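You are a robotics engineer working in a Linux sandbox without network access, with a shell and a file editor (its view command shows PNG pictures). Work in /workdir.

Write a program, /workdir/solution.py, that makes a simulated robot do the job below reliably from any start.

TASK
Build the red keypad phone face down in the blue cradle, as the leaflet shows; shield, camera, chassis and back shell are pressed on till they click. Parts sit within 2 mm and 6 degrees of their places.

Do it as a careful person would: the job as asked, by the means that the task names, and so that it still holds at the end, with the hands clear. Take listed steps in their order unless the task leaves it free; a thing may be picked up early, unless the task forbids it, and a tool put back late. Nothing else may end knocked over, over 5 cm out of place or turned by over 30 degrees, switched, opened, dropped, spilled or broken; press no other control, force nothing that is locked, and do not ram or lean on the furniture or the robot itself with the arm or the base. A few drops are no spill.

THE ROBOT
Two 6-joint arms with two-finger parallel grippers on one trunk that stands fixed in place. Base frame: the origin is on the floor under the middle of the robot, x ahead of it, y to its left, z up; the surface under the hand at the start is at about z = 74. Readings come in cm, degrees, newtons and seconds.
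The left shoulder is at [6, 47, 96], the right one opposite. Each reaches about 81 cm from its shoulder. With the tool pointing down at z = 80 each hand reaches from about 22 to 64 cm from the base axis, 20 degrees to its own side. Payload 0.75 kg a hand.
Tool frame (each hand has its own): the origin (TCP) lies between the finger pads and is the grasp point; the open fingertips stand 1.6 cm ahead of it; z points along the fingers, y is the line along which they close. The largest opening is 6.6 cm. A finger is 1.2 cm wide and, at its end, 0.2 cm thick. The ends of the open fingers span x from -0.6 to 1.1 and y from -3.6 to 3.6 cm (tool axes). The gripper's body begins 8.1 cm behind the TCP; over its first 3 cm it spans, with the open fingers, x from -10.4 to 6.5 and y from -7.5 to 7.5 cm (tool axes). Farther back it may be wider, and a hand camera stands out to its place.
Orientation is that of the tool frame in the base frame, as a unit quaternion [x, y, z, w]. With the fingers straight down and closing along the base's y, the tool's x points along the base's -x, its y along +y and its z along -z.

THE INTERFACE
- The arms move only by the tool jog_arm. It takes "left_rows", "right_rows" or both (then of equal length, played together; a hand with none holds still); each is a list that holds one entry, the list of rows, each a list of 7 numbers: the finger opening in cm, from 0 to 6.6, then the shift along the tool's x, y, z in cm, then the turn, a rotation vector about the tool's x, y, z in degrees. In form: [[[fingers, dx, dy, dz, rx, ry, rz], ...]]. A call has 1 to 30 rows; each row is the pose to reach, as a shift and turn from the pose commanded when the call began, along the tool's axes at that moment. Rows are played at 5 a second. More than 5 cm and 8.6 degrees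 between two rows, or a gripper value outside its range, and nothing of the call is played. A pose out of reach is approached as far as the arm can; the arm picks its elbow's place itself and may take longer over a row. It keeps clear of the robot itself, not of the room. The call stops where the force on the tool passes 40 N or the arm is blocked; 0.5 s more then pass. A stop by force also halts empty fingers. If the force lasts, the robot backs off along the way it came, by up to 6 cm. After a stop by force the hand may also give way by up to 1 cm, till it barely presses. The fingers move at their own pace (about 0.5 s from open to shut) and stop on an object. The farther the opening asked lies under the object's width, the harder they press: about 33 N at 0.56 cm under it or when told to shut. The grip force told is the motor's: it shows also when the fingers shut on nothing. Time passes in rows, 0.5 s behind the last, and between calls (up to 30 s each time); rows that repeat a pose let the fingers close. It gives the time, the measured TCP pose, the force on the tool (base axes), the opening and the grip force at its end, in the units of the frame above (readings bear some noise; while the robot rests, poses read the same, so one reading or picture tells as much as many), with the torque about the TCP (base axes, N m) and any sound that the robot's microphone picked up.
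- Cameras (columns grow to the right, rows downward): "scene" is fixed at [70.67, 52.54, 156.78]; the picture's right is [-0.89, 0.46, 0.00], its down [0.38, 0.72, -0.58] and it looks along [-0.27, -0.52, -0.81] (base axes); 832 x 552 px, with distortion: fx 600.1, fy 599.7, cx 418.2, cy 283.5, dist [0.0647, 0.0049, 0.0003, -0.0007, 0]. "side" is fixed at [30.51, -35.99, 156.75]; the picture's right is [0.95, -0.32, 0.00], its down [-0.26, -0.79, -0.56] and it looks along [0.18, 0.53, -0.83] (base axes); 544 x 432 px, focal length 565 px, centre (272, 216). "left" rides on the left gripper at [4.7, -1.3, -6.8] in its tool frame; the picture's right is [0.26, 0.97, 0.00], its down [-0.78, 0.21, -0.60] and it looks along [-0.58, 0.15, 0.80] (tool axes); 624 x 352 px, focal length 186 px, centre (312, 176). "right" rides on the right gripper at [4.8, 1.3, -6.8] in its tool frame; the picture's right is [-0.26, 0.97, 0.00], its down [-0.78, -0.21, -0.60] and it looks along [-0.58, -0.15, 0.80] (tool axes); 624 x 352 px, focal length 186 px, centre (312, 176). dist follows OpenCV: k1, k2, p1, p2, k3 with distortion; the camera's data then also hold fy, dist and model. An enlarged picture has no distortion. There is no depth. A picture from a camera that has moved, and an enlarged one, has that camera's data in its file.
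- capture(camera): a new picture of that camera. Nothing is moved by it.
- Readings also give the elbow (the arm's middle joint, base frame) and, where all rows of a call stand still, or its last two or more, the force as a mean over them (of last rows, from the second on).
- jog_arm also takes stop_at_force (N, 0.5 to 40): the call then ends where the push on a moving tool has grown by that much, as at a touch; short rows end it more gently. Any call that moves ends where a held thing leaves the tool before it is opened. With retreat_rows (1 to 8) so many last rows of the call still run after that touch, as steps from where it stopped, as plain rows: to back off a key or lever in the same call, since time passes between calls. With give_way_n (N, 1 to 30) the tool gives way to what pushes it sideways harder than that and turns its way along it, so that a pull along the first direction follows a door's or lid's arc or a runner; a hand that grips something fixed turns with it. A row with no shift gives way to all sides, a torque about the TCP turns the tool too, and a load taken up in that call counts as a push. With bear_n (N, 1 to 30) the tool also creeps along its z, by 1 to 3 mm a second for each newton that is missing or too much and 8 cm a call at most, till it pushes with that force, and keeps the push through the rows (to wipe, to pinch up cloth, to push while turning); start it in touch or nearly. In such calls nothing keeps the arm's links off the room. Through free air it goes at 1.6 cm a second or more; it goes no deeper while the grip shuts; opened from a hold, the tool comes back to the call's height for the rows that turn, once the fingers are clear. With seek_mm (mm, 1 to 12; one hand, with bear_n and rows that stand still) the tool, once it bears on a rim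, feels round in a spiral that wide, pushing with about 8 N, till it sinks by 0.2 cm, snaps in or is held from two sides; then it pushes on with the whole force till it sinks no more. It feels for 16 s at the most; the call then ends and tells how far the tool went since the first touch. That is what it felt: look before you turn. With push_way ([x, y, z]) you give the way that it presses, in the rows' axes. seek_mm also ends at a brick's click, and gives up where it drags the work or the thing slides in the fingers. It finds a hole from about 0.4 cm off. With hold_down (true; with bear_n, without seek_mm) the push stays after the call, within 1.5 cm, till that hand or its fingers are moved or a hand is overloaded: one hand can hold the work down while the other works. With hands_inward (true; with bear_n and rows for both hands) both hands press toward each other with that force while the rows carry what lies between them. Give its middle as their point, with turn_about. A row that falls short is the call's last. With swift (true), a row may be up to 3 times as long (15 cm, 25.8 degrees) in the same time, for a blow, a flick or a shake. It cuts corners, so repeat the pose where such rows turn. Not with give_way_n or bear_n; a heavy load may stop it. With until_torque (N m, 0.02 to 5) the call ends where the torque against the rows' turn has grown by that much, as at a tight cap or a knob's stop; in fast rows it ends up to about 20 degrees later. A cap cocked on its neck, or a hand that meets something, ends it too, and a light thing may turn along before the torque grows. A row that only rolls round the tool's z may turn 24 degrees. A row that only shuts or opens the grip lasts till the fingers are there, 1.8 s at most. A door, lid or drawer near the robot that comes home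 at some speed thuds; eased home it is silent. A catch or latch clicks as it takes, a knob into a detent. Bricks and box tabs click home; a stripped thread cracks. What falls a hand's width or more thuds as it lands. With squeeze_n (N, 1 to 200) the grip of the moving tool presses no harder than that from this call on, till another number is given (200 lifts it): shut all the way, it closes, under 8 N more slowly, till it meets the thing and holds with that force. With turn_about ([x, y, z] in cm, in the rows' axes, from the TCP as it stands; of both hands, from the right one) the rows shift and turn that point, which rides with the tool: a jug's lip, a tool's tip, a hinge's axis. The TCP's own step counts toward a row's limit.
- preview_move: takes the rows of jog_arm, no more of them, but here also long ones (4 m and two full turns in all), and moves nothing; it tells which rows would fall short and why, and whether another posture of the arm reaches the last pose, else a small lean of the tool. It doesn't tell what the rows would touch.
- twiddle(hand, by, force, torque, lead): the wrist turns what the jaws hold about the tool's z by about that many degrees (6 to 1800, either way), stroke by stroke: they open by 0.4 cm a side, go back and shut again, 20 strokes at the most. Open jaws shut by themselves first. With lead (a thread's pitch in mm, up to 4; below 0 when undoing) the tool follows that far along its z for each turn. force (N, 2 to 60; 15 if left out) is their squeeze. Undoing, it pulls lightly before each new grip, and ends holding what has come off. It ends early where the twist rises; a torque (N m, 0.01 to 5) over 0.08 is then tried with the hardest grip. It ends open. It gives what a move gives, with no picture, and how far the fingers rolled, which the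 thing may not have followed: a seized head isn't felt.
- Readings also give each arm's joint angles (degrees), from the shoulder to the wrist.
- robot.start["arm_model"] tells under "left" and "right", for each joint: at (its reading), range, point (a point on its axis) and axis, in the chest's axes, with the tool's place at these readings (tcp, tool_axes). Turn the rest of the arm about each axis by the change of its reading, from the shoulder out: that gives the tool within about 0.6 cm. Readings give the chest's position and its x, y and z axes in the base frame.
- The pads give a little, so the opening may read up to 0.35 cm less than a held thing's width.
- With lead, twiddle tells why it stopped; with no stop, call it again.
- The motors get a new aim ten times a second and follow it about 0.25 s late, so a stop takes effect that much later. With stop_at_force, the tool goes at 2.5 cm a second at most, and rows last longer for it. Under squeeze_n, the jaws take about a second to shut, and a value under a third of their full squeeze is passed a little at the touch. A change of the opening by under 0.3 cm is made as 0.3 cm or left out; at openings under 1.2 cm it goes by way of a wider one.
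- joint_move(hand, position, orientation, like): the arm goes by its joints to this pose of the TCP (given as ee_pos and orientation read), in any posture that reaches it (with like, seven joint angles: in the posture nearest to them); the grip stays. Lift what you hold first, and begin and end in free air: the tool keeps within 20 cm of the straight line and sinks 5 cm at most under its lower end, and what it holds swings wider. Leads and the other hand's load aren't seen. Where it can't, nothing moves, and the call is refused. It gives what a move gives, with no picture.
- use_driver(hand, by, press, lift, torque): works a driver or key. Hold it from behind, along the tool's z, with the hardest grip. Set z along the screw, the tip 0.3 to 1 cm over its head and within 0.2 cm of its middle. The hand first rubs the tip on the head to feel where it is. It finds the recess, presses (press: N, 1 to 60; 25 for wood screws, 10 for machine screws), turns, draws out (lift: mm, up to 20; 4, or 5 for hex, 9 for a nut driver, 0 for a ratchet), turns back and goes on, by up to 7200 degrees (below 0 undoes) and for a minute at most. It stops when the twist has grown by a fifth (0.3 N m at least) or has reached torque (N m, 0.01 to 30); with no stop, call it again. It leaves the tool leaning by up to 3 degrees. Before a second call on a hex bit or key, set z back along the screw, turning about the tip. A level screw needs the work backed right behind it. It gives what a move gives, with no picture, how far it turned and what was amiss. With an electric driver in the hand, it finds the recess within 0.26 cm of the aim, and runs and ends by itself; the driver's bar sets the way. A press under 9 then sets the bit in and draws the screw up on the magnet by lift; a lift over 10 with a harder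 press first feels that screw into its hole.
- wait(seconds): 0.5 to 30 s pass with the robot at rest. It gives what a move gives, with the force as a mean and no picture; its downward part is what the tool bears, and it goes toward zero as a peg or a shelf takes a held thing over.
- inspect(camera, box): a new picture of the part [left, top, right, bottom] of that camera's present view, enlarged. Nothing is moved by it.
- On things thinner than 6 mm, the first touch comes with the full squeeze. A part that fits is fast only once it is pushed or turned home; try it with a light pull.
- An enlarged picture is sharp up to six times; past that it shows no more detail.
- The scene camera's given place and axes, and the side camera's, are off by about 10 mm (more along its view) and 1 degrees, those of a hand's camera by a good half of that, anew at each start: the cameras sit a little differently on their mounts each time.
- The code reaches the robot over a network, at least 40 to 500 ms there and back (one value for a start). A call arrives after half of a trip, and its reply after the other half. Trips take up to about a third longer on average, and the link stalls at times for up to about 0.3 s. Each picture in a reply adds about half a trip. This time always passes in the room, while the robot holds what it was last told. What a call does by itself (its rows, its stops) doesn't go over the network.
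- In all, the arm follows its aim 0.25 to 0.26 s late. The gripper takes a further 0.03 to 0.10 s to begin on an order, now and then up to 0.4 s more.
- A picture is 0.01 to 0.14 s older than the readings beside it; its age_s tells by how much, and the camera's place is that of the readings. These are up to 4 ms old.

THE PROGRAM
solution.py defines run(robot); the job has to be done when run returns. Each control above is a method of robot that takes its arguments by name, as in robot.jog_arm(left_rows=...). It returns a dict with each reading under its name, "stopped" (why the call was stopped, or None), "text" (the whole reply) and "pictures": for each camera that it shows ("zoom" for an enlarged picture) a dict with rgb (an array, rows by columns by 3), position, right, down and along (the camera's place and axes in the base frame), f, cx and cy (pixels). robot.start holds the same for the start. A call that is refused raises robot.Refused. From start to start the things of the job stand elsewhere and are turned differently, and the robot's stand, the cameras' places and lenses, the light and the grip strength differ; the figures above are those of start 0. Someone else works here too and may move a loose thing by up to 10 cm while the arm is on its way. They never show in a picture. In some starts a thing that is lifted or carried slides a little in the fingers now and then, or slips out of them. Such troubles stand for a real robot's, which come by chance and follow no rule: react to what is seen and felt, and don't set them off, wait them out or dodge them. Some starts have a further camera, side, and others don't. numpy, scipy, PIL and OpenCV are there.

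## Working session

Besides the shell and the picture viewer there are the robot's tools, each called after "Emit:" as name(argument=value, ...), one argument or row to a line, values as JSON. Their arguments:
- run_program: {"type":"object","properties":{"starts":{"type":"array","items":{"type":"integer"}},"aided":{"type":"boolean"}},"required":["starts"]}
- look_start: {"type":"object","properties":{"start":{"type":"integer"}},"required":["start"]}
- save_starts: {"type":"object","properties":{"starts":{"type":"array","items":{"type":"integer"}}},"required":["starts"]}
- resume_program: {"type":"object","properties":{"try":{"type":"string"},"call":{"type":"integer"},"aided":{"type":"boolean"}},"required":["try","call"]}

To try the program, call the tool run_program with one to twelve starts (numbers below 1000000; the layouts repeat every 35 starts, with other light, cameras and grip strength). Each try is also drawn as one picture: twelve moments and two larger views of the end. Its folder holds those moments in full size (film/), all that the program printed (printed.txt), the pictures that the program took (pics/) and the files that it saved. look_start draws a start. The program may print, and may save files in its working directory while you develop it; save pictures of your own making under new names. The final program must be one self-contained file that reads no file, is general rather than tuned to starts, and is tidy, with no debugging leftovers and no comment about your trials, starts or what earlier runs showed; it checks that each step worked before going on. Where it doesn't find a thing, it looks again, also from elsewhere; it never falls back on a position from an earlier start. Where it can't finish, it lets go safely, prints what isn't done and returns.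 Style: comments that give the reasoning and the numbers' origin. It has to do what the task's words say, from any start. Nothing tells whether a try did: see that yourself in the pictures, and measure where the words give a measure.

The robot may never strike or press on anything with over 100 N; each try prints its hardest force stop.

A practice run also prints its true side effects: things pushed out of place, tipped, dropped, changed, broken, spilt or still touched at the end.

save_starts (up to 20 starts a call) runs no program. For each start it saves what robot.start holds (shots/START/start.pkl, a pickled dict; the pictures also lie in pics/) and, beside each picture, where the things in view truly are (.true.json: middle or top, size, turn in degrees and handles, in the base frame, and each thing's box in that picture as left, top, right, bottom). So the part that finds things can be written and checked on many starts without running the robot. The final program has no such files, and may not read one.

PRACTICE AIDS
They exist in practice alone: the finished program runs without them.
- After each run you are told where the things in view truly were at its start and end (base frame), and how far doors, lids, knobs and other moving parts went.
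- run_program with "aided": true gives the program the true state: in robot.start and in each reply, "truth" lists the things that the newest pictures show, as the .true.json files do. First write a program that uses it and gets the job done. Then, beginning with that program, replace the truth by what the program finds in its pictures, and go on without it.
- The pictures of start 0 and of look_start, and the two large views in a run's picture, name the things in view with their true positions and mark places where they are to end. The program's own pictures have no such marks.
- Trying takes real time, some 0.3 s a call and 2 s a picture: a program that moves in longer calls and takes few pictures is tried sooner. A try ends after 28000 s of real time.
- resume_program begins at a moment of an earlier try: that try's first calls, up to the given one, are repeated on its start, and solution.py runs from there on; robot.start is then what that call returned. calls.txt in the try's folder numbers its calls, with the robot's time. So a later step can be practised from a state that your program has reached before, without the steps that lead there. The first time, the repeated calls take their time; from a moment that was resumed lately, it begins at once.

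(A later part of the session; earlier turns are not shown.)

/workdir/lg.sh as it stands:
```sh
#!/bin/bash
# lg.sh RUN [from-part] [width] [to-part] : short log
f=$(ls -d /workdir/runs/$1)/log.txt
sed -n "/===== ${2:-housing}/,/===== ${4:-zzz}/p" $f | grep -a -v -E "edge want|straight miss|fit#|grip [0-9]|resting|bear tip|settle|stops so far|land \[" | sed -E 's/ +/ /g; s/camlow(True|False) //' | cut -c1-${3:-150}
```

Emit:
run_program(
  starts=[10010,10711,11412,12113,12814,13515,14216,14919,15622,16325,17028,17733],
)

```text
start 10010: the program ran to its end; ended at 1839 s after 1224 calls; force stops 3, the hardest at 44 N; side effects: none; picture: runs/051_start10010/film.png
truly, at the start (base frame, cm): front housing middle [53.0, 22.0, 75.6], turned -90.0 degrees; display module middle [40.3, 38.5, 75.3], turned -90.0 degrees; rubber keypad middle [40.5, 22.0, 75.4], turned -90.0 degrees; earpiece capsule middle [44.2, 27.2, 74.6], turned -84.0 degrees; blue microphone middle [39.7, -5.8, 74.6], turned -101.0 degrees; green main board middle [53.0, 2.0, 75.3], turned -90.0 degrees; brass buzzer motor middle [44.9, 3.8, 74.6], turned -85.0 degrees; round loudspeaker middle [49.7, 37.2, 74.7], turned -84.0 degrees; white torch lamp middle [39.9, 31.5, 74.7], turned -92.0 degrees; yellow battery middle [40.3, -12.4, 75.4], turned -86.0 degrees; processor shield middle [40.5, -1.3, 75.3], turned -90.0 degrees; camera module middle [54.1, -15.0, 74.9], turned -112.0 degrees; grey chassis middle [53.0, 31.0, 75.7], turned -90.0 degrees; red back shell middle [53.0, -7.0, 75.5], turned -90.0 degrees; stage clip middle [40.3, -26.0, 75.8], turned -90.0 degrees; microscope column middle [57.0, -24.8, 83.3], turned -90.0 degrees
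truly, at the end (base frame, cm): front housing middle [46.5, 12.0, 75.9], turned -90.0 degrees; display module middle [48.5, 12.0, 75.8], turned -90.0 degrees; rubber keypad middle [43.6, 12.0, 75.7], turned -90.0 degrees; earpiece capsule middle [51.4, 17.5, 74.4], turned -79.0 degrees; blue microphone middle [39.7, -5.8, 74.6], turned -101.0 degrees; green main board middle [53.0, 2.0, 75.3], turned -90.0 degrees; brass buzzer motor middle [44.9, 3.8, 74.6], turned -85.0 degrees; round loudspeaker middle [49.7, 37.2, 74.7], turned -84.0 degrees; white torch lamp middle [39.9, 31.5, 74.7], turned -92.0 degrees; yellow battery middle [40.3, -12.4, 75.4], turned -86.0 degrees; processor shield middle [40.5, -1.3, 75.3], turned -90.0 degrees; camera module middle [54.1, -15.0, 74.9], turned -112.0 degrees; grey chassis middle [53.0, 31.0, 75.7], turned -90.0 degrees; red back shell middle [53.0, -7.0, 75.5], turned -90.0 degrees; stage plate middle [40.5, -40.0, 74.9], turned -90.0 degrees; stage clip middle [40.3, -31.5, 75.8], turned -90.0 degrees
survey: ok
TROUBLE the earpiece is nowhere to be seen
calls 1224 t 1839 real 3235 cpu 579 stops [368, 636, 653] fitted 3

start 10711: the program ran to its end; ended at 1601 s after 1279 calls; force stops 0; side effects: none; picture: runs/051_start10711/film.png
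truly, at the start (base frame, cm): front housing middle [53.0, 7.0, 75.6], turned -90.0 degrees; display module middle [40.5, 23.8, 75.3], turned -90.0 degrees; rubber keypad middle [40.5, 7.0, 75.4], turned -90.0 degrees; earpiece capsule middle [44.1, 13.3, 74.6], turned -106.0 degrees; blue microphone middle [41.7, -22.4, 74.6], turned -83.0 degrees; green main board middle [53.0, -13.0, 75.3], turned -90.0 degrees; brass buzzer motor middle [43.7, -15.2, 74.6], turned -91.0 degrees; round loudspeaker middle [55.2, 24.2, 74.7], turned -97.0 degrees; white torch lamp middle [44.5, 16.7, 74.7], turned -96.0 degrees; yellow battery middle [40.5, -27.2, 75.4], turned -90.0 degrees; processor shield middle [40.2, -16.4, 75.3], turned -106.0 degrees; camera module middle [51.9, -27.6, 74.9], turned -89.0 degrees; grey chassis middle [53.0, 16.0, 75.7], turned -90.0 degrees; red back shell middle [53.0, -22.0, 75.5], turned -90.0 degrees; microscope column middle [57.0, -39.8, 83.3], turned -90.0 degrees; stage clip middle [40.3, -41.0, 75.8], turned -90.0 degrees
truly, at the end (base frame, cm): front housing middle [46.5, -3.0, 75.9], turned -90.0 degrees; display module middle [48.5, -3.1, 75.8], turned -90.0 degrees; rubber keypad middle [43.6, -3.0, 75.7], turned -90.0 degrees; earpiece capsule middle [51.8, -3.0, 75.8], turned -90.0 degrees; green main board middle [46.5, -3.1, 76.2], turned -90.0 degrees; round loudspeaker middle [42.2, -3.1, 77.0], turned -135.0 degrees; white torch lamp middle [51.2, -1.4, 77.0], turned 3.0 degrees; yellow battery middle [46.9, -3.0, 77.0], turned -90.0 degrees; processor shield middle [43.7, -3.1, 76.3], turned 90.0 degrees; camera module middle [51.3, -3.1, 76.6], turned -90.0 degrees; grey chassis middle [46.5, -3.0, 76.3],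 turned -90.0 degrees; red back shell middle [46.5, -3.0, 77.1], turned -90.0 degrees; stage clip middle [40.3, -41.0, 75.8], turned -90.0 degrees; stage clip middle [40.3, -46.5, 75.8], turned -90.0 degrees; teal back cover middle [43.8, 50.5, 76.3], turned -90.0 degrees; stage plate middle [40.5, -55.0, 74.9], turned -90.0 degrees
survey: ok
calls 1279 t 1601 real 2930 cpu 332 stops [] fitted 14

start 11412: the program ran to its end; ended at 1847 s after 1059 calls; force stops 0; side effects: none; picture: runs/051_start11412/film.png
truly, at the start (base frame, cm): front housing middle [53.0, 22.0, 75.6], turned -90.0 degrees; display module middle [40.5, 38.8, 75.3], turned -90.0 degrees; rubber keypad middle [40.5, 22.0, 75.4], turned -90.0 degrees; earpiece capsule middle [43.7, 27.0, 74.6], turned -116.0 degrees; blue microphone middle [41.8, -5.3, 74.6], turned -108.0 degrees; green main board middle [53.0, 2.0, 75.3], turned -90.0 degrees; brass buzzer motor middle [40.2, 5.0, 74.6], turned -89.0 degrees; round loudspeaker middle [54.8, 38.8, 74.7], turned -76.0 degrees; white torch lamp middle [42.1, 30.5, 74.7], turned -111.0 degrees; yellow battery middle [42.2, -12.1, 75.4], turned -86.0 degrees; processor shield middle [44.8, -0.8, 74.6], turned -89.0 degrees; camera module middle [50.4, -12.9, 74.9], turned -98.0 degrees; grey chassis middle [53.0, 31.0, 75.7], turned -90.0 degrees; red back shell middle [53.0, -7.0, 75.5], turned -90.0 degrees; stage clip middle [40.3, -26.0, 75.8], turned -90.0 degrees; microscope column middle [57.0, -24.8, 83.3], turned -90.0 degrees
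truly, at the end (base frame, cm): front housing middle [46.5, 12.0, 75.9], turned -90.0 degrees; display module middle [48.5, 12.0, 75.8], turned -90.0 degrees; rubber keypad middle [43.6, 12.0, 75.7], turned -90.0 degrees; earpiece capsule middle [51.8, 12.0, 75.8], turned -91.0 degrees; green main board middle [46.5, 12.0, 76.2], turned -90.0 degrees; round loudspeaker middle [42.2, 12.0, 77.0], turned -56.0 degrees; white torch lamp middle [51.2, 13.6, 77.0], turned -168.0 degrees; yellow battery middle [46.9, 12.0, 77.0], turned -90.0 degrees; processor shield middle [43.7, 12.0, 76.3], turned -90.0 degrees; camera module middle [51.3, 12.0, 76.6], turned -90.0 degrees; grey chassis middle [46.5, 12.0, 76.3], turned -90.0 degrees; red back shell middle [46.5, 12.0, 77.1], turned -90.0 degrees; stage plate middle [40.5, -40.0, 74.9], turned -90.0 degrees; stage clip middle [40.3, -31.5, 75.8], turned -90.0 degrees; stage clip middle [40.3, -26.0, 75.8], turned -90.0 degrees; height spacer middle [49.2, -42.2, 76.5], turned -90.0 degrees
survey: ok
calls 1059 t 1847 real 2851 cpu 167 stops [] fitted 14

start 12113: the program ran to its end; ended at 642 s after 388 calls; force stops 0; side effects: none; picture: runs/051_start12113/film.png
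truly, at the start (base frame, cm): front housing middle [58.0, 7.0, 75.6], turned -90.0 degrees; display module middle [45.5, 23.8, 75.3], turned -90.0 degrees; rubber keypad middle [45.5, 7.0, 75.4], turned -90.0 degrees; earpiece capsule middle [49.0, 16.2, 74.6], turned -99.0 degrees; blue microphone middle [44.0, -23.1, 74.6], turned -95.0 degrees; green main board middle [57.7, -13.1, 75.3], turned -86.0 degrees; brass buzzer motor middle [47.0, -10.7, 74.6], turned -92.0 degrees; round loudspeaker middle [53.7, 23.9, 74.7], turned -93.0 degrees; white torch lamp middle [46.0, 16.6, 74.7], turned -77.0 degrees; yellow battery middle [45.5, -27.2, 75.4], turned -90.0 degrees; processor shield middle [48.6, -19.7, 74.6], turned -88.0 degrees; camera module middle [61.8, -29.0, 74.9], turned -102.0 degrees; grey chassis middle [58.0, 16.0, 75.7], turned -90.0 degrees; red back shell middle [58.0, -22.0, 75.5], turned -90.0 degrees
truly, at the end (base frame, cm): front housing middle [51.5, -3.0, 75.9], turned -90.0 degrees; display module middle [43.6, 16.3, 75.0], turned -40.0 degrees; rubber keypad middle [45.4, 7.0, 75.4], turned -92.0 degrees; earpiece capsule middle [49.0, 16.2, 74.6], turned -99.0 degrees; blue microphone middle [44.0, -23.1, 74.6], turned -95.0 degrees; green main board middle [57.7, -13.1, 75.3], turned -86.0 degrees; brass buzzer motor middle [47.0, -10.7, 74.6], turned -92.0 degrees; round loudspeaker middle [53.7, 23.9, 74.7], turned -93.0 degrees; white torch lamp middle [46.0, 16.6, 74.7], turned -77.0 degrees; yellow battery middle [45.5, -27.2, 75.4], turned -90.0 degrees; processor shield middle [48.6, -19.7, 74.6], turned -88.0 degrees; camera module middle [61.8, -29.0, 74.9], turned -102.0 degrees; grey chassis middle [58.0, 16.0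, 75.7], turned -90.0 degrees; red back shell middle [58.0, -22.0, 75.5], turned -90.0 degrees; stage clip middle [45.3, -41.0, 75.8], turned -90.0 degrees; stage clip middle [45.3, -46.5, 75.8], turned -90.0 degrees
survey: ['display True d[-0.05  0.04  0.02] yaw45 tilt180/0']
TROUBLE the display is nowhere to be seen
calls 388 t 642 real 1305 cpu 207 stops [] fitted 1

start 12814: the program ran to its end; ended at 1204 s after 992 calls; force stops 0; side effects: none; picture: runs/051_start12814/film.png
truly, at the start (base frame, cm): front housing middle [53.0, 22.0, 75.6], turned -90.0 degrees; display module middle [40.5, 38.8, 75.3], turned -90.0 degrees; rubber keypad middle [40.5, 22.0, 75.4], turned -90.0 degrees; earpiece capsule middle [44.5, 34.2, 74.6], turned -94.0 degrees; blue microphone middle [46.8, -12.2, 74.6], turned -100.0 degrees; green main board middle [52.8, 1.9, 75.3], turned -90.0 degrees; brass buzzer motor middle [41.6, 5.0, 74.6], turned -87.0 degrees; round loudspeaker middle [56.4, 38.8, 74.7], turned -72.0 degrees; white torch lamp middle [40.9, 31.7, 74.7], turned -97.0 degrees; yellow battery middle [40.5, -12.2, 75.4], turned -90.0 degrees; processor shield middle [43.3, -0.4, 74.6], turned -113.0 degrees; camera module middle [51.9, -12.3, 74.9], turned -71.0 degrees; grey chassis middle [53.0, 31.0, 75.7], turned -90.0 degrees; red back shell middle [53.0, -7.0, 75.5], turned -90.0 degrees; stage clip middle [40.3, -26.0, 75.8], turned -90.0 degrees; microscope column middle [57.0, -24.8, 83.3], turned -90.0 degrees
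truly, at the end (base frame, cm): front housing middle [46.5, 12.0, 75.9], turned -90.0 degrees; display module middle [48.5, 12.0, 75.8], turned -90.0 degrees; rubber keypad middle [43.6, 12.0, 75.7], turned -90.0 degrees; green main board middle [46.5, 12.0, 76.2], turned -90.0 degrees; yellow battery middle [46.9, 12.0, 77.0], turned -89.0 degrees; grey chassis middle [46.5, 12.0, 76.3], turned -90.0 degrees; red back shell middle [46.5, 12.0, 77.1], turned -90.0 degrees; stage plate middle [40.5, -40.0, 74.9], turned -90.0 degrees; stage clip middle [40.3, -31.5, 75.8], turned -90.0 degrees; stage clip middle [40.3, -26.0, 75.8], turned -90.0 degrees; height spacer middle [49.2, -42.2, 76.5], turned -90.0 degrees; microscope base middle [48.5, -56.0, 76.5], turned -90.0 degrees; teal back cover middle [43.8, 65.5, 76.3], turned -90.0 degrees; smartphone frame middle [43.8, 65.5, 76.0], turned -90.0 degrees; microscope column middle [57.0, -24.8, 83.3], turned -90.0 degrees; column cap middle [56.2, -42.2, 75.1], turned -90.0 degrees
survey: ok
calls 992 t 1204 real 2140 cpu 156 stops [] fitted 14

start 13515: the program ran to its end; ended at 1834 s after 1371 calls; force stops 0; side effects: none; picture: runs/051_start13515/film.png
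truly, at the start (base frame, cm): front housing middle [58.0, 17.0, 75.6], turned -90.0 degrees; display module middle [45.5, 33.8, 75.3], turned -90.0 degrees; rubber keypad middle [45.5, 17.0, 75.4], turned -90.0 degrees; earpiece capsule middle [48.5, 22.4, 74.6], turned -100.0 degrees; blue microphone middle [48.5, -9.8, 74.6], turned -89.0 degrees; green main board middle [58.0, -3.0, 75.3], turned -90.0 degrees; brass buzzer motor middle [44.1, -1.2, 74.6], turned -77.0 degrees; round loudspeaker middle [55.6, 33.7, 75.4], turned -76.0 degrees; white torch lamp middle [43.9, 21.9, 74.7], turned -88.0 degrees; yellow battery middle [45.5, -17.2, 75.4], turned -90.0 degrees; processor shield middle [48.5, -5.0, 74.6], turned -72.0 degrees; camera module middle [51.7, -19.8, 74.9], turned -63.0 degrees; grey chassis middle [58.0, 26.0, 75.7], turned -90.0 degrees; red back shell middle [58.0, -12.0, 75.5], turned -90.0 degrees; teal back cover middle [48.8, 60.5, 76.3], turned -90.0 degrees; smartphone frame middle [48.8, 60.5, 76.0], turned -90.0 degrees
truly, at the end (base frame, cm): front housing middle [51.5, 7.0, 75.9], turned -90.0 degrees; rubber keypad middle [48.6, 7.0, 75.7], turned -90.0 degrees; blue microphone middle [45.9, 7.0, 75.8], turned -89.0 degrees; green main board middle [51.4, 7.0, 76.2], turned -90.0 degrees; brass buzzer motor middle [46.7, 5.7, 76.3], turned 35.0 degrees; round loudspeaker middle [47.2, 7.0, 77.0], turned 24.0 degrees; yellow battery middle [51.9, 7.0, 77.0], turned -90.0 degrees; processor shield middle [48.6, 7.0, 76.3], turned -89.0 degrees; camera module middle [56.2, 7.0, 76.6], turned -90.0 degrees; grey chassis middle [51.5, 7.0, 76.3], turned -90.0 degrees; red back shell middle [51.5, 7.0, 77.1], turned -90.0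 degrees; stage plate middle [45.5, -45.0, 74.9], turned -90.0 degrees; stage clip middle [45.3, -36.5, 75.8], turned -90.0 degrees; stage clip middle [45.3, -31.0, 75.8], turned -90.0 degrees; height spacer middle [54.2, -47.2, 76.5], turned -90.0 degrees; microscope base middle [53.5, -61.0, 76.5], turned -90.0 degrees
survey: ok
calls 1371 t 1834 real 2902 cpu 223 stops [] fitted 14

start 14216: the program ran to its end; ended at 1830 s after 1268 calls; force stops 0; side effects: none; picture: runs/051_start14216/film.png
truly, at the start (base frame, cm): front housing middle [58.0, 12.0, 75.6], turned -90.0 degrees; display module middle [45.5, 28.8, 75.3], turned -90.0 degrees; rubber keypad middle [45.5, 12.0, 75.4], turned -90.0 degrees; earpiece capsule middle [45.8, 22.5, 75.3], turned -106.0 degrees; blue microphone middle [49.4, -8.0, 74.6], turned -111.0 degrees; green main board middle [58.0, -8.0, 75.3], turned -90.0 degrees; brass buzzer motor middle [46.7, -5.2, 74.6], turned -87.0 degrees; round loudspeaker middle [56.0, 28.8, 75.4], turned -90.0 degrees; white torch lamp middle [48.9, 19.0, 74.7], turned -104.0 degrees; yellow battery middle [46.6, -22.3, 75.4], turned -97.0 degrees; processor shield middle [49.0, -12.7, 74.6], turned -90.0 degrees; camera module middle [60.2, -25.0, 74.9], turned -102.0 degrees; grey chassis middle [58.0, 21.0, 75.7], turned -90.0 degrees; red back shell middle [58.2, -16.9, 75.5], turned -92.0 degrees; microscope base middle [53.5, -66.0, 76.5], turned -90.0 degrees; objective lens middle [64.0, -80.8, 77.0], turned -90.0 degrees
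truly, at the end (base frame, cm): front housing middle [51.5, 2.0, 75.9], turned -90.0 degrees; display module middle [53.5, 2.0, 75.8], turned -90.0 degrees; rubber keypad middle [48.6, 2.0, 75.7], turned -90.0 degrees; earpiece capsule middle [56.8, 2.0, 75.8], turned -90.0 degrees; green main board middle [51.5, 2.0, 76.2], turned -90.0 degrees; round loudspeaker middle [47.1, 2.0, 77.0], turned 31.0 degrees; white torch lamp middle [56.2, 3.6, 77.0], turned 17.0 degrees; processor shield middle [48.7, 2.0, 76.3], turned -90.0 degrees; grey chassis middle [51.5, 2.0, 76.3], turned -90.0 degrees; red back shell middle [51.5, 2.0, 77.1], turned -90.0 degrees; stage clip middle [45.3, -41.5, 75.8], turned -90.0 degrees; stage clip middle [45.3, -36.0, 75.8], turned -90.0 degrees; stage plate middle [45.5, -50.0, 74.9], turned -90.0 degrees; teal back cover middle [48.8, 55.5, 76.3], turned -90.0 degrees; smartphone frame middle [48.8, 55.5, 76.0], turned -90.0 degrees; height spacer middle [54.2, -52.2, 76.5], turned -90.0 degrees
survey: ok
calls 1268 t 1830 real 3093 cpu 181 stops [867] fitted 14

start 14919: the program ran to its end; ended at 2258 s after 1360 calls; force stops 0; side effects: none; picture: runs/051_start14919/film.png
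truly, at the start (base frame, cm): front housing middle [58.0, 17.0, 75.6], turned -90.0 degrees; display module middle [45.5, 33.8, 75.3], turned -90.0 degrees; rubber keypad middle [45.5, 17.0, 75.4], turned -90.0 degrees; earpiece capsule middle [48.8, 25.8, 74.6], turned -100.0 degrees; blue microphone middle [48.8, -12.1, 74.6], turned -87.0 degrees; green main board middle [58.0, -3.0, 75.3], turned -90.0 degrees; brass buzzer motor middle [44.3, -2.7, 74.6], turned -93.0 degrees; round loudspeaker middle [61.4, 33.2, 74.7], turned -120.0 degrees; white torch lamp middle [44.8, 25.7, 74.7], turned -81.0 degrees; yellow battery middle [45.1, -17.3, 75.4], turned -81.0 degrees; processor shield middle [49.0, -7.9, 74.6], turned -91.0 degrees; camera module middle [50.9, -18.2, 74.9], turned -124.0 degrees; grey chassis middle [58.0, 26.0, 75.7], turned -90.0 degrees; red back shell middle [58.0, -12.0, 75.5], turned -90.0 degrees; stage clip middle [45.3, -31.0, 75.8], turned -90.0 degrees; microscope column middle [62.0, -29.8, 83.3], turned -90.0 degrees
truly, at the end (base frame, cm): front housing middle [51.5, 7.0, 75.9], turned -90.0 degrees; display module middle [53.5, 7.0, 75.8], turned -89.0 degrees; rubber keypad middle [48.6, 7.0, 75.7], turned -90.0 degrees; earpiece capsule middle [56.7, 7.0, 75.8], turned -90.0 degrees; blue microphone middle [45.9, 7.0, 75.8], turned -90.0 degrees; green main board middle [51.5, 7.0, 76.2], turned -90.0 degrees; brass buzzer motor middle [46.7, 5.8, 76.3], turned -33.0 degrees; round loudspeaker middle [47.2, 7.1, 77.0], turned -100.0 degrees; yellow battery middle [51.8, 7.0, 77.0], turned -90.0 degrees; processor shield middle [48.7, 7.0, 76.3], turned -90.0 degrees; camera module middle [56.3, 7.0, 76.6], turned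 -90.0 degrees; grey chassis middle [51.5, 7.0, 76.3], turned -90.0 degrees; red back shell middle [51.5, 7.0, 77.1], turned -90.0 degrees; stage clip middle [45.3, -36.5, 75.8], turned -90.0 degrees; stage plate middle [45.5, -45.0, 74.9], turned -90.0 degrees; stage clip middle [45.3, -31.0, 75.8], turned -90.0 degrees
survey: ok
calls 1360 t 2258 real 3449 cpu 234 stops [] fitted 14

start 15622: the program ran to its end; ended at 2253 s after 1375 calls; force stops 0; side effects: none; picture: runs/051_start15622/film.png
truly, at the start (base frame, cm): front housing middle [58.3, 11.9, 75.6], turned -87.0 degrees; display module middle [45.5, 28.8, 75.3], turned -90.0 degrees; rubber keypad middle [45.5, 12.0, 75.4], turned -90.0 degrees; earpiece capsule middle [51.8, 27.9, 74.6], turned -103.0 degrees; blue microphone middle [48.3, -17.2, 74.6], turned -76.0 degrees; green main board middle [58.0, -8.0, 75.3], turned -90.0 degrees; brass buzzer motor middle [45.4, -4.9, 74.6], turned -99.0 degrees; round loudspeaker middle [56.8, 27.1, 74.7], turned -83.0 degrees; white torch lamp middle [46.5, 19.4, 74.7], turned -87.0 degrees; yellow battery middle [45.5, -22.2, 75.4], turned -90.0 degrees; processor shield middle [45.5, -11.3, 75.3], turned -90.0 degrees; camera module middle [55.1, -22.7, 74.9], turned -115.0 degrees; grey chassis middle [58.0, 21.0, 75.7], turned -90.0 degrees; red back shell middle [58.0, -17.0, 75.5], turned -90.0 degrees; stage clip middle [45.3, -36.0, 75.8], turned -90.0 degrees; stage clip middle [45.3, -41.5, 75.8], turned -90.0 degrees
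truly, at the end (base frame, cm): front housing middle [51.5, 2.0, 75.9], turned -90.0 degrees; display module middle [53.6, 2.0, 75.8], turned -90.0 degrees; rubber keypad middle [48.6, 2.0, 75.7], turned -90.0 degrees; earpiece capsule middle [56.8, 2.0, 75.8], turned -90.0 degrees; blue microphone middle [46.0, 1.9, 75.8], turned 90.0 degrees; green main board middle [51.5, 2.0, 76.2], turned -90.0 degrees; brass buzzer motor middle [46.8, 0.7, 76.3], turned 166.0 degrees; round loudspeaker middle [47.2, 1.9, 77.0], turned 158.0 degrees; white torch lamp middle [56.2, 3.5, 77.0], turned 16.0 degrees; yellow battery middle [51.9, 2.0, 77.0], turned -90.0 degrees; processor shield middle [48.7, 2.0, 76.3], turned -90.0 degrees; camera module middle [56.3, 2.0, 76.6], turned -88.0 degrees; grey chassis middle [51.5, 2.0, 76.3], turned -90.0 degrees; red back shell middle [51.5, 2.0, 77.1], turned -90.0 degrees; stage clip middle [45.3, -41.5, 75.8], turned -90.0 degrees; stage clip middle [45.3, -36.0, 75.8], turned -90.0 degrees
survey: ok
calls 1375 t 2253 real 3336 cpu 213 stops [876] fitted 14

start 16325: the program ran to its end; ended at 1702 s after 1327 calls; force stops 0; side effects: none; picture: runs/051_start16325/film.png
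truly, at the start (base frame, cm): front housing middle [53.0, 17.0, 75.6], turned -90.0 degrees; display module middle [40.5, 33.8, 75.3], turned -90.0 degrees; rubber keypad middle [40.5, 17.0, 75.4], turned -90.0 degrees; earpiece capsule middle [43.5, 26.9, 74.6], turned -92.0 degrees; blue microphone middle [40.8, -12.3, 75.0], turned -103.0 degrees; green main board middle [52.7, -3.1, 75.3], turned -87.0 degrees; brass buzzer motor middle [41.0, -2.3, 74.6], turned -107.0 degrees; round loudspeaker middle [55.6, 32.1, 74.7], turned -103.0 degrees; white torch lamp middle [40.5, 23.0, 75.4], turned -90.0 degrees; yellow battery middle [39.7, -17.1, 75.4], turned -88.0 degrees; processor shield middle [40.5, -6.3, 75.3], turned -90.0 degrees; camera module middle [45.7, -20.6, 74.9], turned -92.0 degrees; grey chassis middle [53.0, 26.0, 75.7], turned -90.0 degrees; red back shell middle [53.0, -12.0, 75.5], turned -90.0 degrees; stage clip middle [40.3, -31.0, 75.8], turned -90.0 degrees; microscope column middle [57.0, -29.8, 83.3], turned -90.0 degrees
truly, at the end (base frame, cm): front housing middle [46.5, 7.0, 75.9], turned -90.0 degrees; display module middle [48.5, 7.0, 75.8], turned -90.0 degrees; rubber keypad middle [43.6, 7.1, 75.8], turned -91.0 degrees; earpiece capsule middle [51.8, 7.0, 75.8], turned -90.0 degrees; green main board middle [46.5, 7.0, 76.3], turned -90.0 degrees; round loudspeaker middle [42.2, 7.1, 77.0], turned -94.0 degrees; white torch lamp middle [51.2, 8.6, 77.0], turned 12.0 degrees; yellow battery middle [46.9, 7.0, 77.0], turned -90.0 degrees; processor shield middle [43.7, 7.0, 76.4], turned -90.0 degrees; camera module middle [51.3, 7.0, 76.7], turned 0.0 degrees; grey chassis middle [46.5, 7.0, 76.4], turned -90.0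 degrees; red back shell middle [46.5, 7.0, 77.1], turned -90.0 degrees; stage clip middle [40.3, -36.5, 75.8], turned -90.0 degrees; stage plate middle [40.5, -45.0, 74.9], turned -90.0 degrees; stage clip middle [40.3, -31.0, 75.8], turned -90.0 degrees; height spacer middle [49.2, -47.2, 76.5], turned -90.0 degrees
survey: ['microphone True d[0.02 0.03 0.09] yaw11 tilt50/49']
calls 1327 t 1702 real 2808 cpu 232 stops [98, 301, 961] fitted 14

start 17028: the program ran to its end; ended at 1385 s after 1047 calls; force stops 0; side effects: none; picture: runs/051_start17028/film.png
truly, at the start (base frame, cm): front housing middle [57.7, 12.3, 75.6], turned -90.0 degrees; display module middle [45.5, 28.8, 75.3], turned -90.0 degrees; rubber keypad middle [45.5, 12.0, 75.4], turned -90.0 degrees; earpiece capsule middle [48.3, 22.6, 74.6], turned -98.0 degrees; blue microphone middle [45.4, -12.5, 74.9], turned -70.0 degrees; green main board middle [58.0, -8.0, 75.3], turned -90.0 degrees; brass buzzer motor middle [49.9, -6.7, 74.6], turned -94.0 degrees; round loudspeaker middle [55.6, 28.2, 75.2], turned -73.0 degrees; white torch lamp middle [45.7, 17.0, 74.7], turned -94.0 degrees; yellow battery middle [45.5, -22.2, 75.4], turned -90.0 degrees; processor shield middle [48.7, -16.7, 74.6], turned -95.0 degrees; camera module middle [59.1, -22.7, 74.9], turned -90.0 degrees; grey chassis middle [58.0, 21.0, 75.7], turned -90.0 degrees; red back shell middle [58.0, -17.0, 75.5], turned -90.0 degrees; stage clip middle [45.3, -36.0, 75.8], turned -90.0 degrees
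truly, at the end (base frame, cm): front housing middle [51.5, 2.0, 75.9], turned -90.0 degrees; display module middle [53.5, 2.0, 75.8], turned -90.0 degrees; rubber keypad middle [48.6, 1.9, 75.7], turned -90.0 degrees; earpiece capsule middle [56.8, 2.0, 75.8], turned -90.0 degrees; blue microphone middle [45.9, 1.9, 75.8], turned -90.0 degrees; green main board middle [51.5, 2.0, 76.2], turned -90.0 degrees; brass buzzer motor middle [46.9, 0.7, 76.3], turned -125.0 degrees; round loudspeaker middle [47.2, 1.9, 77.0], turned -16.0 degrees; white torch lamp middle [56.3, 3.5, 77.0], turned -172.0 degrees; yellow battery middle [51.9, 2.0, 77.0], turned -90.0 degrees; processor shield middle [48.7, 2.0, 76.3], turned -90.0 degrees; camera module middle [56.3, 2.0, 76.6], turned -92.0 degrees; grey chassis middle [51.5, 2.0, 76.3], turned -90.0 degrees; red back shell middle [51.5, 2.0, 77.1], turned -90.0 degrees; stage clip middle [45.3, -41.5, 75.8], turned -90.0 degrees; stage clip middle [45.3, -36.0, 75.8], turned -90.0 degrees
survey: ok
calls 1047 t 1385 real 2348 cpu 144 stops [652] fitted 14

start 17733: the program ran to its end; ended at 1468 s after 1199 calls; force stops 0; side effects: none; picture: runs/051_start17733/film.png
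truly, at the start (base frame, cm): front housing middle [53.0, 17.0, 75.6], turned -90.0 degrees; display module middle [40.5, 33.8, 75.3], turned -90.0 degrees; rubber keypad middle [40.5, 17.0, 75.4], turned -90.0 degrees; earpiece capsule middle [44.6, 21.5, 74.6], turned -88.0 degrees; blue microphone middle [38.9, -12.2, 74.6], turned -99.0 degrees; green main board middle [53.0, -3.0, 75.3], turned -90.0 degrees; brass buzzer motor middle [43.8, -1.0, 74.6], turned -81.0 degrees; round loudspeaker middle [56.7, 32.9, 74.7], turned -116.0 degrees; white torch lamp middle [42.1, 27.0, 74.7], turned -72.0 degrees; yellow battery middle [41.9, -16.9, 75.4], turned -91.0 degrees; processor shield middle [44.2, -5.7, 74.6], turned -84.0 degrees; camera module middle [57.2, -18.8, 74.9], turned -120.0 degrees; grey chassis middle [53.0, 26.0, 75.7], turned -90.0 degrees; red back shell middle [53.0, -12.0, 75.5], turned -90.0 degrees; teal back cover middle [43.8, 60.5, 76.3], turned -90.0 degrees; smartphone frame middle [43.8, 60.5, 76.0], turned -90.0 degrees
truly, at the end (base frame, cm): front housing middle [46.5, 7.0, 75.9], turned -90.0 degrees; display module middle [48.5, 7.0, 75.8], turned -90.0 degrees; green main board middle [46.5, 7.0, 76.2], turned -90.0 degrees; round loudspeaker middle [42.2, 7.0, 77.0], turned -57.0 degrees; yellow battery middle [46.9, 7.0, 77.0], turned -90.0 degrees; processor shield middle [43.7, 7.0, 76.3], turned -91.0 degrees; grey chassis middle [46.5, 7.0, 76.3], turned -90.0 degrees; red back shell middle [46.5, 7.0, 77.1], turned -90.0 degrees; stage clip middle [40.3, -36.5, 75.8], turned -90.0 degrees; stage plate middle [40.5, -45.0, 74.9], turned -90.0 degrees; height spacer middle [49.2, -47.2, 76.5], turned -90.0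 degrees; teal back cover middle [43.8, 60.5, 76.3], turned -90.0 degrees; smartphone frame middle [43.8, 60.5, 76.0], turned -90.0 degrees; microscope column middle [57.0, -29.8, 83.3], turned -90.0 degrees; microscope base middle [48.5, -61.0, 76.5], turned -90.0 degrees; focus arm middle [54.0, -38.6, 76.6], turned -90.0 degrees
survey: ok
calls 1199 t 1468 real 2636 cpu 201 stops [] fitted 14
```

```bash
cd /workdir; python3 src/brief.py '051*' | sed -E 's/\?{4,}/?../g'
```

```text
051_start10010 1223 housi@94:PlxPlS[DROP]h?PlS earpi@325:PlS[DROP]hPl[FORCE]PlxPlOxhPlxPlxhPlCxh??O?PlCxh?PlCxh???O?..O?..PlxhO?Pl[FORCE]Pl[FORCE]PlCxh?..PlCxh?..O??O?..PlxPlxhOOPlxPlOxhPlxPlCxh?..PlCxh?..O?..O? TROUBLE
051_start10711 1277 displ@141:PlS[DROP]hPlS keypa@205:Pld[DROP]hPlS earpi@281:PlCxhPld[DROP]hPrS shiel@460:PrS[DROP]h?..O?..O?..O?..O?OOPlxh?OPldhPlS!c camer@753:PrSh!c chass@869:PlS[DROP]h?Pld^h?..C[unconfirmed][REFIT] buzze@1010:hPrxPrS!c
051_start11412 1058 displ@121:PlS[DROP]hPlS camer@458:PrdhPlS!c buzze@554:PlxPlS chass@621:C[unconfirmed][REFIT] buzze@627:hPlS[DROP]hOPldhPlS!c shell@914:PrxPrdhPlS!c
051_start12113 387 housi@80:PlxPldh??PrS[DROP]hPrS displ@214:PldhO?O?O?O??O??O?..O???O?.. TROUBLE
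051_start12814 991 displ@126:PlS[DROP]h keypa@155:PlSPlS micro@286:Prd[DROP]hPrdhPlS shiel@446:PlS^!c camer@512:PrdhPlS!c lamp@763:PlS[DROP]hPlS shell@870:Prd[DROP]hPlS!c
051_start13515 1370 keypa@168:PlS[DROP]hPlS earpi@246:PlS[DROP]hPldhPlS board@403:PrdhPlS[DROP]h shiel@494:PlxPlS!c camer@575:PrdhPlxhPlS!c buzze@701:PlS[DROP]hPlS chass@775:PlS[DROP]hPlxhPldhPlS!c lamp@975:PlS[DROP]hPlxhPlS batte@1072:PrdhPlS shell@1163:[unconfirmed][REFIT] lamp@1171:hPrd[DROP]hPrxhPrxPrdhPlS!c
051_start14216 1267 earpi@212:Pld[DROP]hPlS micro@279:PrS[DROP]hPrxhPrdhPrdhPlS camer@579:PrdhPrdhPlCxhPlxhPlxPlS!!PlS!c buzze@849:PrS[slip]hPld[DROP]hPldhPlS
051_start14919 1359 micro@265:PrdhPlS[DROP]h board@339:PrdhPlS[DROP]hPlxPlxhPlxPrxhPlxPlCxhPrdhPlS shiel@629:Prd[DROP]hPldhPlS!c camer@755:PrdhPlCxhPrdhPlS[DROP]hPlxPlS!c batte@1149:PrdhPlS shell@1234:PrdhPlS!c
051_start15622 1373 housi@89:PlS^ displ@158:PldhPlS[DROP]hPldhPlS keypa@321:Pld[DROP]hPlS earpi@387:Pld[DROP]hPlS micro@451:PrS[DROP]hPrdhPrdhPrdhPrS shiel@674:PrxPrS!c camer@743:PrdhPlS^!c buzze@857:Pr[slip]hPrS chass@933:PlxPlS[DROP]hPldhPlS!c shell@1248:PrS[DROP]hOPrS!c
051_start16325 1326 housi@81:Pl[slip]h??PlS[DROP]hPlS displ@182:PlS[DROP]hPlxhPlS keypa@283:PlS[slip]hPlS micro@419:PrCxhPrS[DROP]hPlS shiel@568:PlS[DROP]h?PlS!c camer@658:Prd[DROP]hPrdhPlS!c buzze@783:PlS[DROP]hPlxhPlS chass@881:PlS!cc louds@944:PlS[slip][DROP]h[reach]h[reach]hPlS lamp@1011:PlS[DROP]hPlS batte@1080:PrdhPlS[DROP]hPlS shell@1198:PrdhPlS!c
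051_start17028 1046 housi@80:PlS[DROP]h displ@110:Pld[DROP]hPlS keypa@183:PlxPlS[DROP]hPlS micro@313:PrdhPrS camer@504:Prd[DROP]hPrdhPlS!c buzze@632:Pr[slip]hPrS lamp@830:PlS[DROP]hPlxhPlS
051_start17733 1198 micro@256:PrdhPlxhPlS camer@480:PrdhPlS[DROP]h?PldhPlS!c buzze@650:PlS[DROP]hPlxhPlS batte@904:Prd[DROP]hPlS shell@977:Prd~dhPlS[DROP]hPldhPlS^!c
```

```bash
cd /workdir && grep -a -n -A8 "hunt display" runs/051_start12113/log.txt | head -24 | sed -E 's/ +/ /g' | cut -c1-200; ./lg.sh 051_start12113 display 150 | head -24
```

```text
90:[64 89] hunt display
91-[66 94] fit#56 l agr0.72 inn [ 0.07 -0.06 0.09 0.29 -0.11 0.01] 
92-[67 94] resting display [-5.42 26.98 1.12] 2.00(-6.06 26.76 1.10 h-0.4 t0.0) 1.33(-5.92 26.77 1.51 h-4.7 t180.0) 1.33(-5.92 26.78 1.51 h90.0 t180.0)
93-[67 94] resting display [-6.06 26.76 1.31] 2.04(-6.06 26.76 1.10 h-0.4 t0.0) 1.37(-5.92 26.77 1.51 h-90.0 t180.0) 1.37(-5.92 26.79 1.51 h-90.0 t180.0)
94-[67 94] resting display [-10.02 26.33 0.01] 1.06(-6.16 27.14 1.51 h-90.0 t180.0) 0.11(-8.27 26.77 1.10 h-0.1 t0.0) 0.06(-8.28 26.77 1.10 h179.7 t0.0)
95-[67 94] fit#60 l agr0.64 inn [ 0. -0.01 -0.02 -0.01 -0.02 0. ] 
96-[67 94] fit#61 l agr0.75 inn [ 0. -0.01 -0.02 -0.02 -0.03 0.01] 
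97-[67 94] find display True (-6.03 26.82 1.52 h82.7 t180.0)
98-[67 94] hunt keypad
--
319:[251 346] hunt display
320-[253 350] fit#129 l agr0.63 inn [ 0.03 -0.01 0.02 0.06 0.08 -0.07] 
321-[254 350] resting display [-8.02 19.41 0.37] 1.55(-7.87 19.23 0.77 h-128.9 t10.7) 1.43(-8.34 19.44 0.81 h0.0 t180.0) 1.43(-8.34 19.44 0.81 h0.0 t180.0)
322-[254 350] resting display [-7.91 19.22 0.98] 1.51(-7.82 19.43 0.83 h50.3 t10.3) 1.40(-7.95 19.31 0.77 h-130.7 t10.5) 1.30(-8.28 19.45 0.81 h0.0 t180.0)
323-[254 350] resting display [-10.15 18.61 0.01] 2.60(-7.93 19.31 0.77 h-130.2 t8.7) 1.63(-7.86 19.36 1.51 h45.0 t180.0) 1.38(-8.26 19.13 0.40 h-56.1 t0.0)
324-[254 350] fit#133 l agr0.60 inn [ 0. 0. -0.01 -0.01 0. -0. ] 
325-[254 350] fit#134 l agr0.60 inn [ 0. 0. -0.01 -0.01 -0. -0. ] 
326-[254 350] fit#135 l agr0.61 inn [ 0. 0.01 -0. -0.01 -0. -0. ] 
327-[254 350] ORIENT display (-7.89 19.36 0.69 h-128.9 t14.0) -> (-7.93 19.31 0.67 h50.9 t14.3)
[214 288] ===== display
[214 288] PICK display (-6.03 26.81 1.52 h94.7 t179.9) left lean44 room15.5 tip [ 1.77 -0. 0.11] z-0.25 w4.00
[235 322] picked True True gap 3.93 vs plan [ 0.09 0.05 -0.06 1.14 0.25 0.73]
[235 322] PUT display (-8.29 18.12 2.91 h52.6 t84.2) False room20.7
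[238 330] aim [ 0.06 0.15 3.01 0.35 -0.11 -0.2 ] raised 0.0
[241 333] aim [-0.08 0.19 1.04 0.5 0.02 -0.2 ] raised 0.0
[251 346] put done False False (-8.26 18.16 2.97 h53.2 t84.5) off [ 0.03 0.05 0.06 0.05 -0.58 0.13]
[251 346] hunt display
[254 350] ORIENT display (-7.89 19.36 0.69 h-128.9 t14.0) -> (-7.93 19.31 0.67 h50.9 t14.3)
[255 350] find display False (-8.26 18.16 2.97 h53.2 t84.5)
[258 357] ORIENT display (-8.24 19.17 0.40 h-53.7 t0.0) -> (-8.25 19.26 0.40 h39.0 t0.0)
[259 357] find display False (-8.26 18.16 2.97 h53.2 t84.5)
[262 365] ORIENT display (-7.96 19.42 0.71 h-129.9 t12.4) -> (-7.96 19.43 0.70 h50.1 t12.4)
[264 365] find display False (-8.26 18.16 2.97 h53.2 t84.5)
[267 375] ORIENT display (-7.90 19.25 0.77 h-130.3 t15.9) -> (-7.90 19.25 0.76 h49.9 t15.8)
[268 375] find display False (-8.26 18.16 2.97 h53.2 t84.5)
[270 384] find display False (-8.26 18.16 2.97 h53.2 t84.5)
[273 386] ORIENT display (-7.82 19.34 0.72 h-130.2 t9.5) -> (-7.86 19.27 0.69 h50.1 t10.1)
[273 386] find display False (-8.26 18.16 2.97 h53.2 t84.5)
[278 394] find display False (-8.26 18.16 2.97 h53.2 t84.5)
[281 403] ORIENT display (-7.95 19.12 0.63 h-134.2 t13.6) -> (-7.94 19.13 0.63 h45.9 t13.7)
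[283 403] find display False (-8.26 18.16 2.97 h53.2 t84.5)
[287 414] find display False (-8.26 18.16 2.97 h53.2 t84.5)
[290 421] find display False (-8.26 18.16 2.97 h53.2 t84.5)
```

```bash
cd /workdir && cat src/sheet.py; sed -n 319,345p runs/051_start12113/log.txt | sed -E 's/ +/ /g' | cut -c1-170; python3 src/sheet.py 051_start12113 61 134 136 140
```

```text
import sys,cv2; sys.path.insert(0,'/workdir/src')
from plot import grid
import glob,numpy as np
d=glob.glob(f'/workdir/runs/{sys.argv[1]}')[0]; half=[a for a in sys.argv[2:] if a in('z','w')]
ims=[cv2.imread(f'{d}/look/{int(n):03}.jpg') for n in sys.argv[2:] if n not in('z','w')]
if half: ims=[cv2.putText(i[:,-624:].copy() if half[0]=='z' else i[:,:624].copy(),n,(4,40),0,.55,(0,255,255)) for i,n in zip(ims,[a for a in sys.argv[2:] if a not in half])]
grid(ims,2 if half else 1,'/workdir/v/a.png')
[251 346] hunt display
[253 350] fit#129 l agr0.63 inn [ 0.03 -0.01 0.02 0.06 0.08 -0.07] 
[254 350] resting display [-8.02 19.41 0.37] 1.55(-7.87 19.23 0.77 h-128.9 t10.7) 1.43(-8.34 19.44 0.81 h0.0 t180.0) 1.43(-8.34 19.44 0.81 h0.0 t180.0)
[254 350] resting display [-7.91 19.22 0.98] 1.51(-7.82 19.43 0.83 h50.3 t10.3) 1.40(-7.95 19.31 0.77 h-130.7 t10.5) 1.30(-8.28 19.45 0.81 h0.0 t180.0)
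[254 350] resting display [-10.15 18.61 0.01] 2.60(-7.93 19.31 0.77 h-130.2 t8.7) 1.63(-7.86 19.36 1.51 h45.0 t180.0) 1.38(-8.26 19.13 0.40 h-56.1 t0.0)
[254 350] fit#133 l agr0.60 inn [ 0. 0. -0.01 -0.01 0. -0. ] 
[254 350] fit#134 l agr0.60 inn [ 0. 0. -0.01 -0.01 -0. -0. ] 
[254 350] fit#135 l agr0.61 inn [ 0. 0.01 -0. -0.01 -0. -0. ] 
[254 350] ORIENT display (-7.89 19.36 0.69 h-128.9 t14.0) -> (-7.93 19.31 0.67 h50.9 t14.3)
[255 350] resting display [-12.39 29.62 0.07] -0.02(-14.57 27.91 0.00 h48.8 t0.0) -0.02(-15.54 29.22 0.00 h-19.2 t0.0) -0.63(-15.73 27.92 0.41 h0.0 t180.0)
[255 350] resting display [-10.33 26.44 -0.01] -0.62(-12.87 25.23 0.00 h63.8 t0.0) -0.71(-12.64 25.56 0.00 h89.9 t0.0) -0.75(-12.91 25.02 0.20 h34.8 t5.0)
[255 350] find display False (-8.26 18.16 2.97 h53.2 t84.5)
[257 357] fit#138 l agr0.65 inn [-0.01 -0.02 -0.01 -0.02 0.07 0.06] lamp0.22
[258 357] resting display [-7.99 19.52 0.38] 1.32(-7.95 19.36 0.83 h-130.1 t13.1) 1.18(-8.72 19.24 0.81 h-90.0 t180.0) 1.18(-8.30 19.39 0.81 h0.0 t180.0)
[258 357] resting display [-8. 19.36 1.03] 1.21(-7.95 19.34 0.76 h-130.0 t10.3) 1.04(-8.30 19.38 0.81 h0.0 t180.0) 1.03(-8.30 19.37 0.81 h-90.0 t180.0)
[258 357] resting display [-10.05 16.7 0.01] 1.31(-8.27 19.13 0.40 h-56.1 t0.0) 1.20(-7.92 19.39 0.86 h-52.8 t13.0) 1.17(-8.48 19.65 0.76 h149.5 t13.1)
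[258 357] fit#142 l agr0.52 inn [ 0. 0. -0.01 -0.02 -0. -0.01] displ0.12 lamp0.23
[258 357] fit#143 l agr0.52 inn [ 0. 0.01 -0.01 -0.02 -0.01 -0.01] displ0.12 lamp0.24
[258 357] fit#144 l agr0.53 inn [ 0. 0. -0.01 -0.03 -0. -0. ] displ0.15 lamp0.22
[258 357] ORIENT display (-8.24 19.17 0.40 h-53.7 t0.0) -> (-8.25 19.26 0.40 h39.0 t0.0)
[259 357] resting display [-12.66 29.83 -0.02] 0.15(-14.71 30.64 0.00 h33.0 t0.0) 0.10(-14.79 29.58 0.00 h61.6 t0.0) -0.43(-13.54 31.87 0.41 h0.0 t180.0)
[259 357] resting display [-10.91 26.05 0.01] -0.55(-12.98 26.72 0.00 h28.1 t0.0) -0.70(-12.92 27.09 0.24 h29.6 t4.7) -0.71(-13.53 26.83 0.00 h-59.1 t0.0)
[259 357] find display False (-8.26 18.16 2.97 h53.2 t84.5)
[261 365] fit#147 l agr0.66 inn [ 0.02 -0.02 -0.01 -0.09 -0.08 0.01] 
[262 365] resting display [-7.82 20.18 0.38] 1.52(-8.00 19.46 0.83 h51.4 t13.2) 1.27(-9.00 19.56 0.40 h74.7 t0.0) 1.25(-8.84 19.52 0.81 h0.0 t180.0)
[262 365] resting display [-8.05 19.46 1.03] 1.39(-8.18 19.49 0.78 h54.3 t12.1) 1.24(-9.00 19.70 0.40 h73.3 t0.0) 1.20(-8.27 19.35 0.78 h-137.9 t13.7)
[262 365] resting display [-10.84 22.91 0.01] 1.20(-8.01 19.48 0.81 h-130.1 t12.1) 1.07(-7.82 19.97 0.85 h-37.4 t12.8) 0.55(-9.10 19.67 0.40 h-150.3 t0.0)[ WARN:0@0.018] global loadsave.cpp:275 findDecoder imread_('/workdir/runs/051_start12113/look/136.jpg'): can't open/read file: check file path/integrity
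[ WARN:0@0.018] global loadsave.cpp:275 findDecoder imread_('/workdir/runs/051_start12113/look/140.jpg'): can't open/read file: check file path/integrity
Traceback (most recent call last):
  File "/workdir/src/sheet.py", line 7, in <module>
    grid(ims,2 if half else 1,'/workdir/v/a.png')
    ~~~~^^^^^^^^^^^^^^^^^^^^^^^^^^^^^^^^^^^^^^^^^
  File "/workdir/src/plot.py", line 20, in grid
    h=max(i.shape[0] for i in ims);w=max(i.shape[1] for i in ims)
  File "/workdir/src/plot.py", line 20, in <genexpr>
    h=max(i.shape[0] for i in ims);w=max(i.shape[1] for i in ims)
          ^^^^^^^
AttributeError: 'NoneType' object has no attribute 'shape'
```

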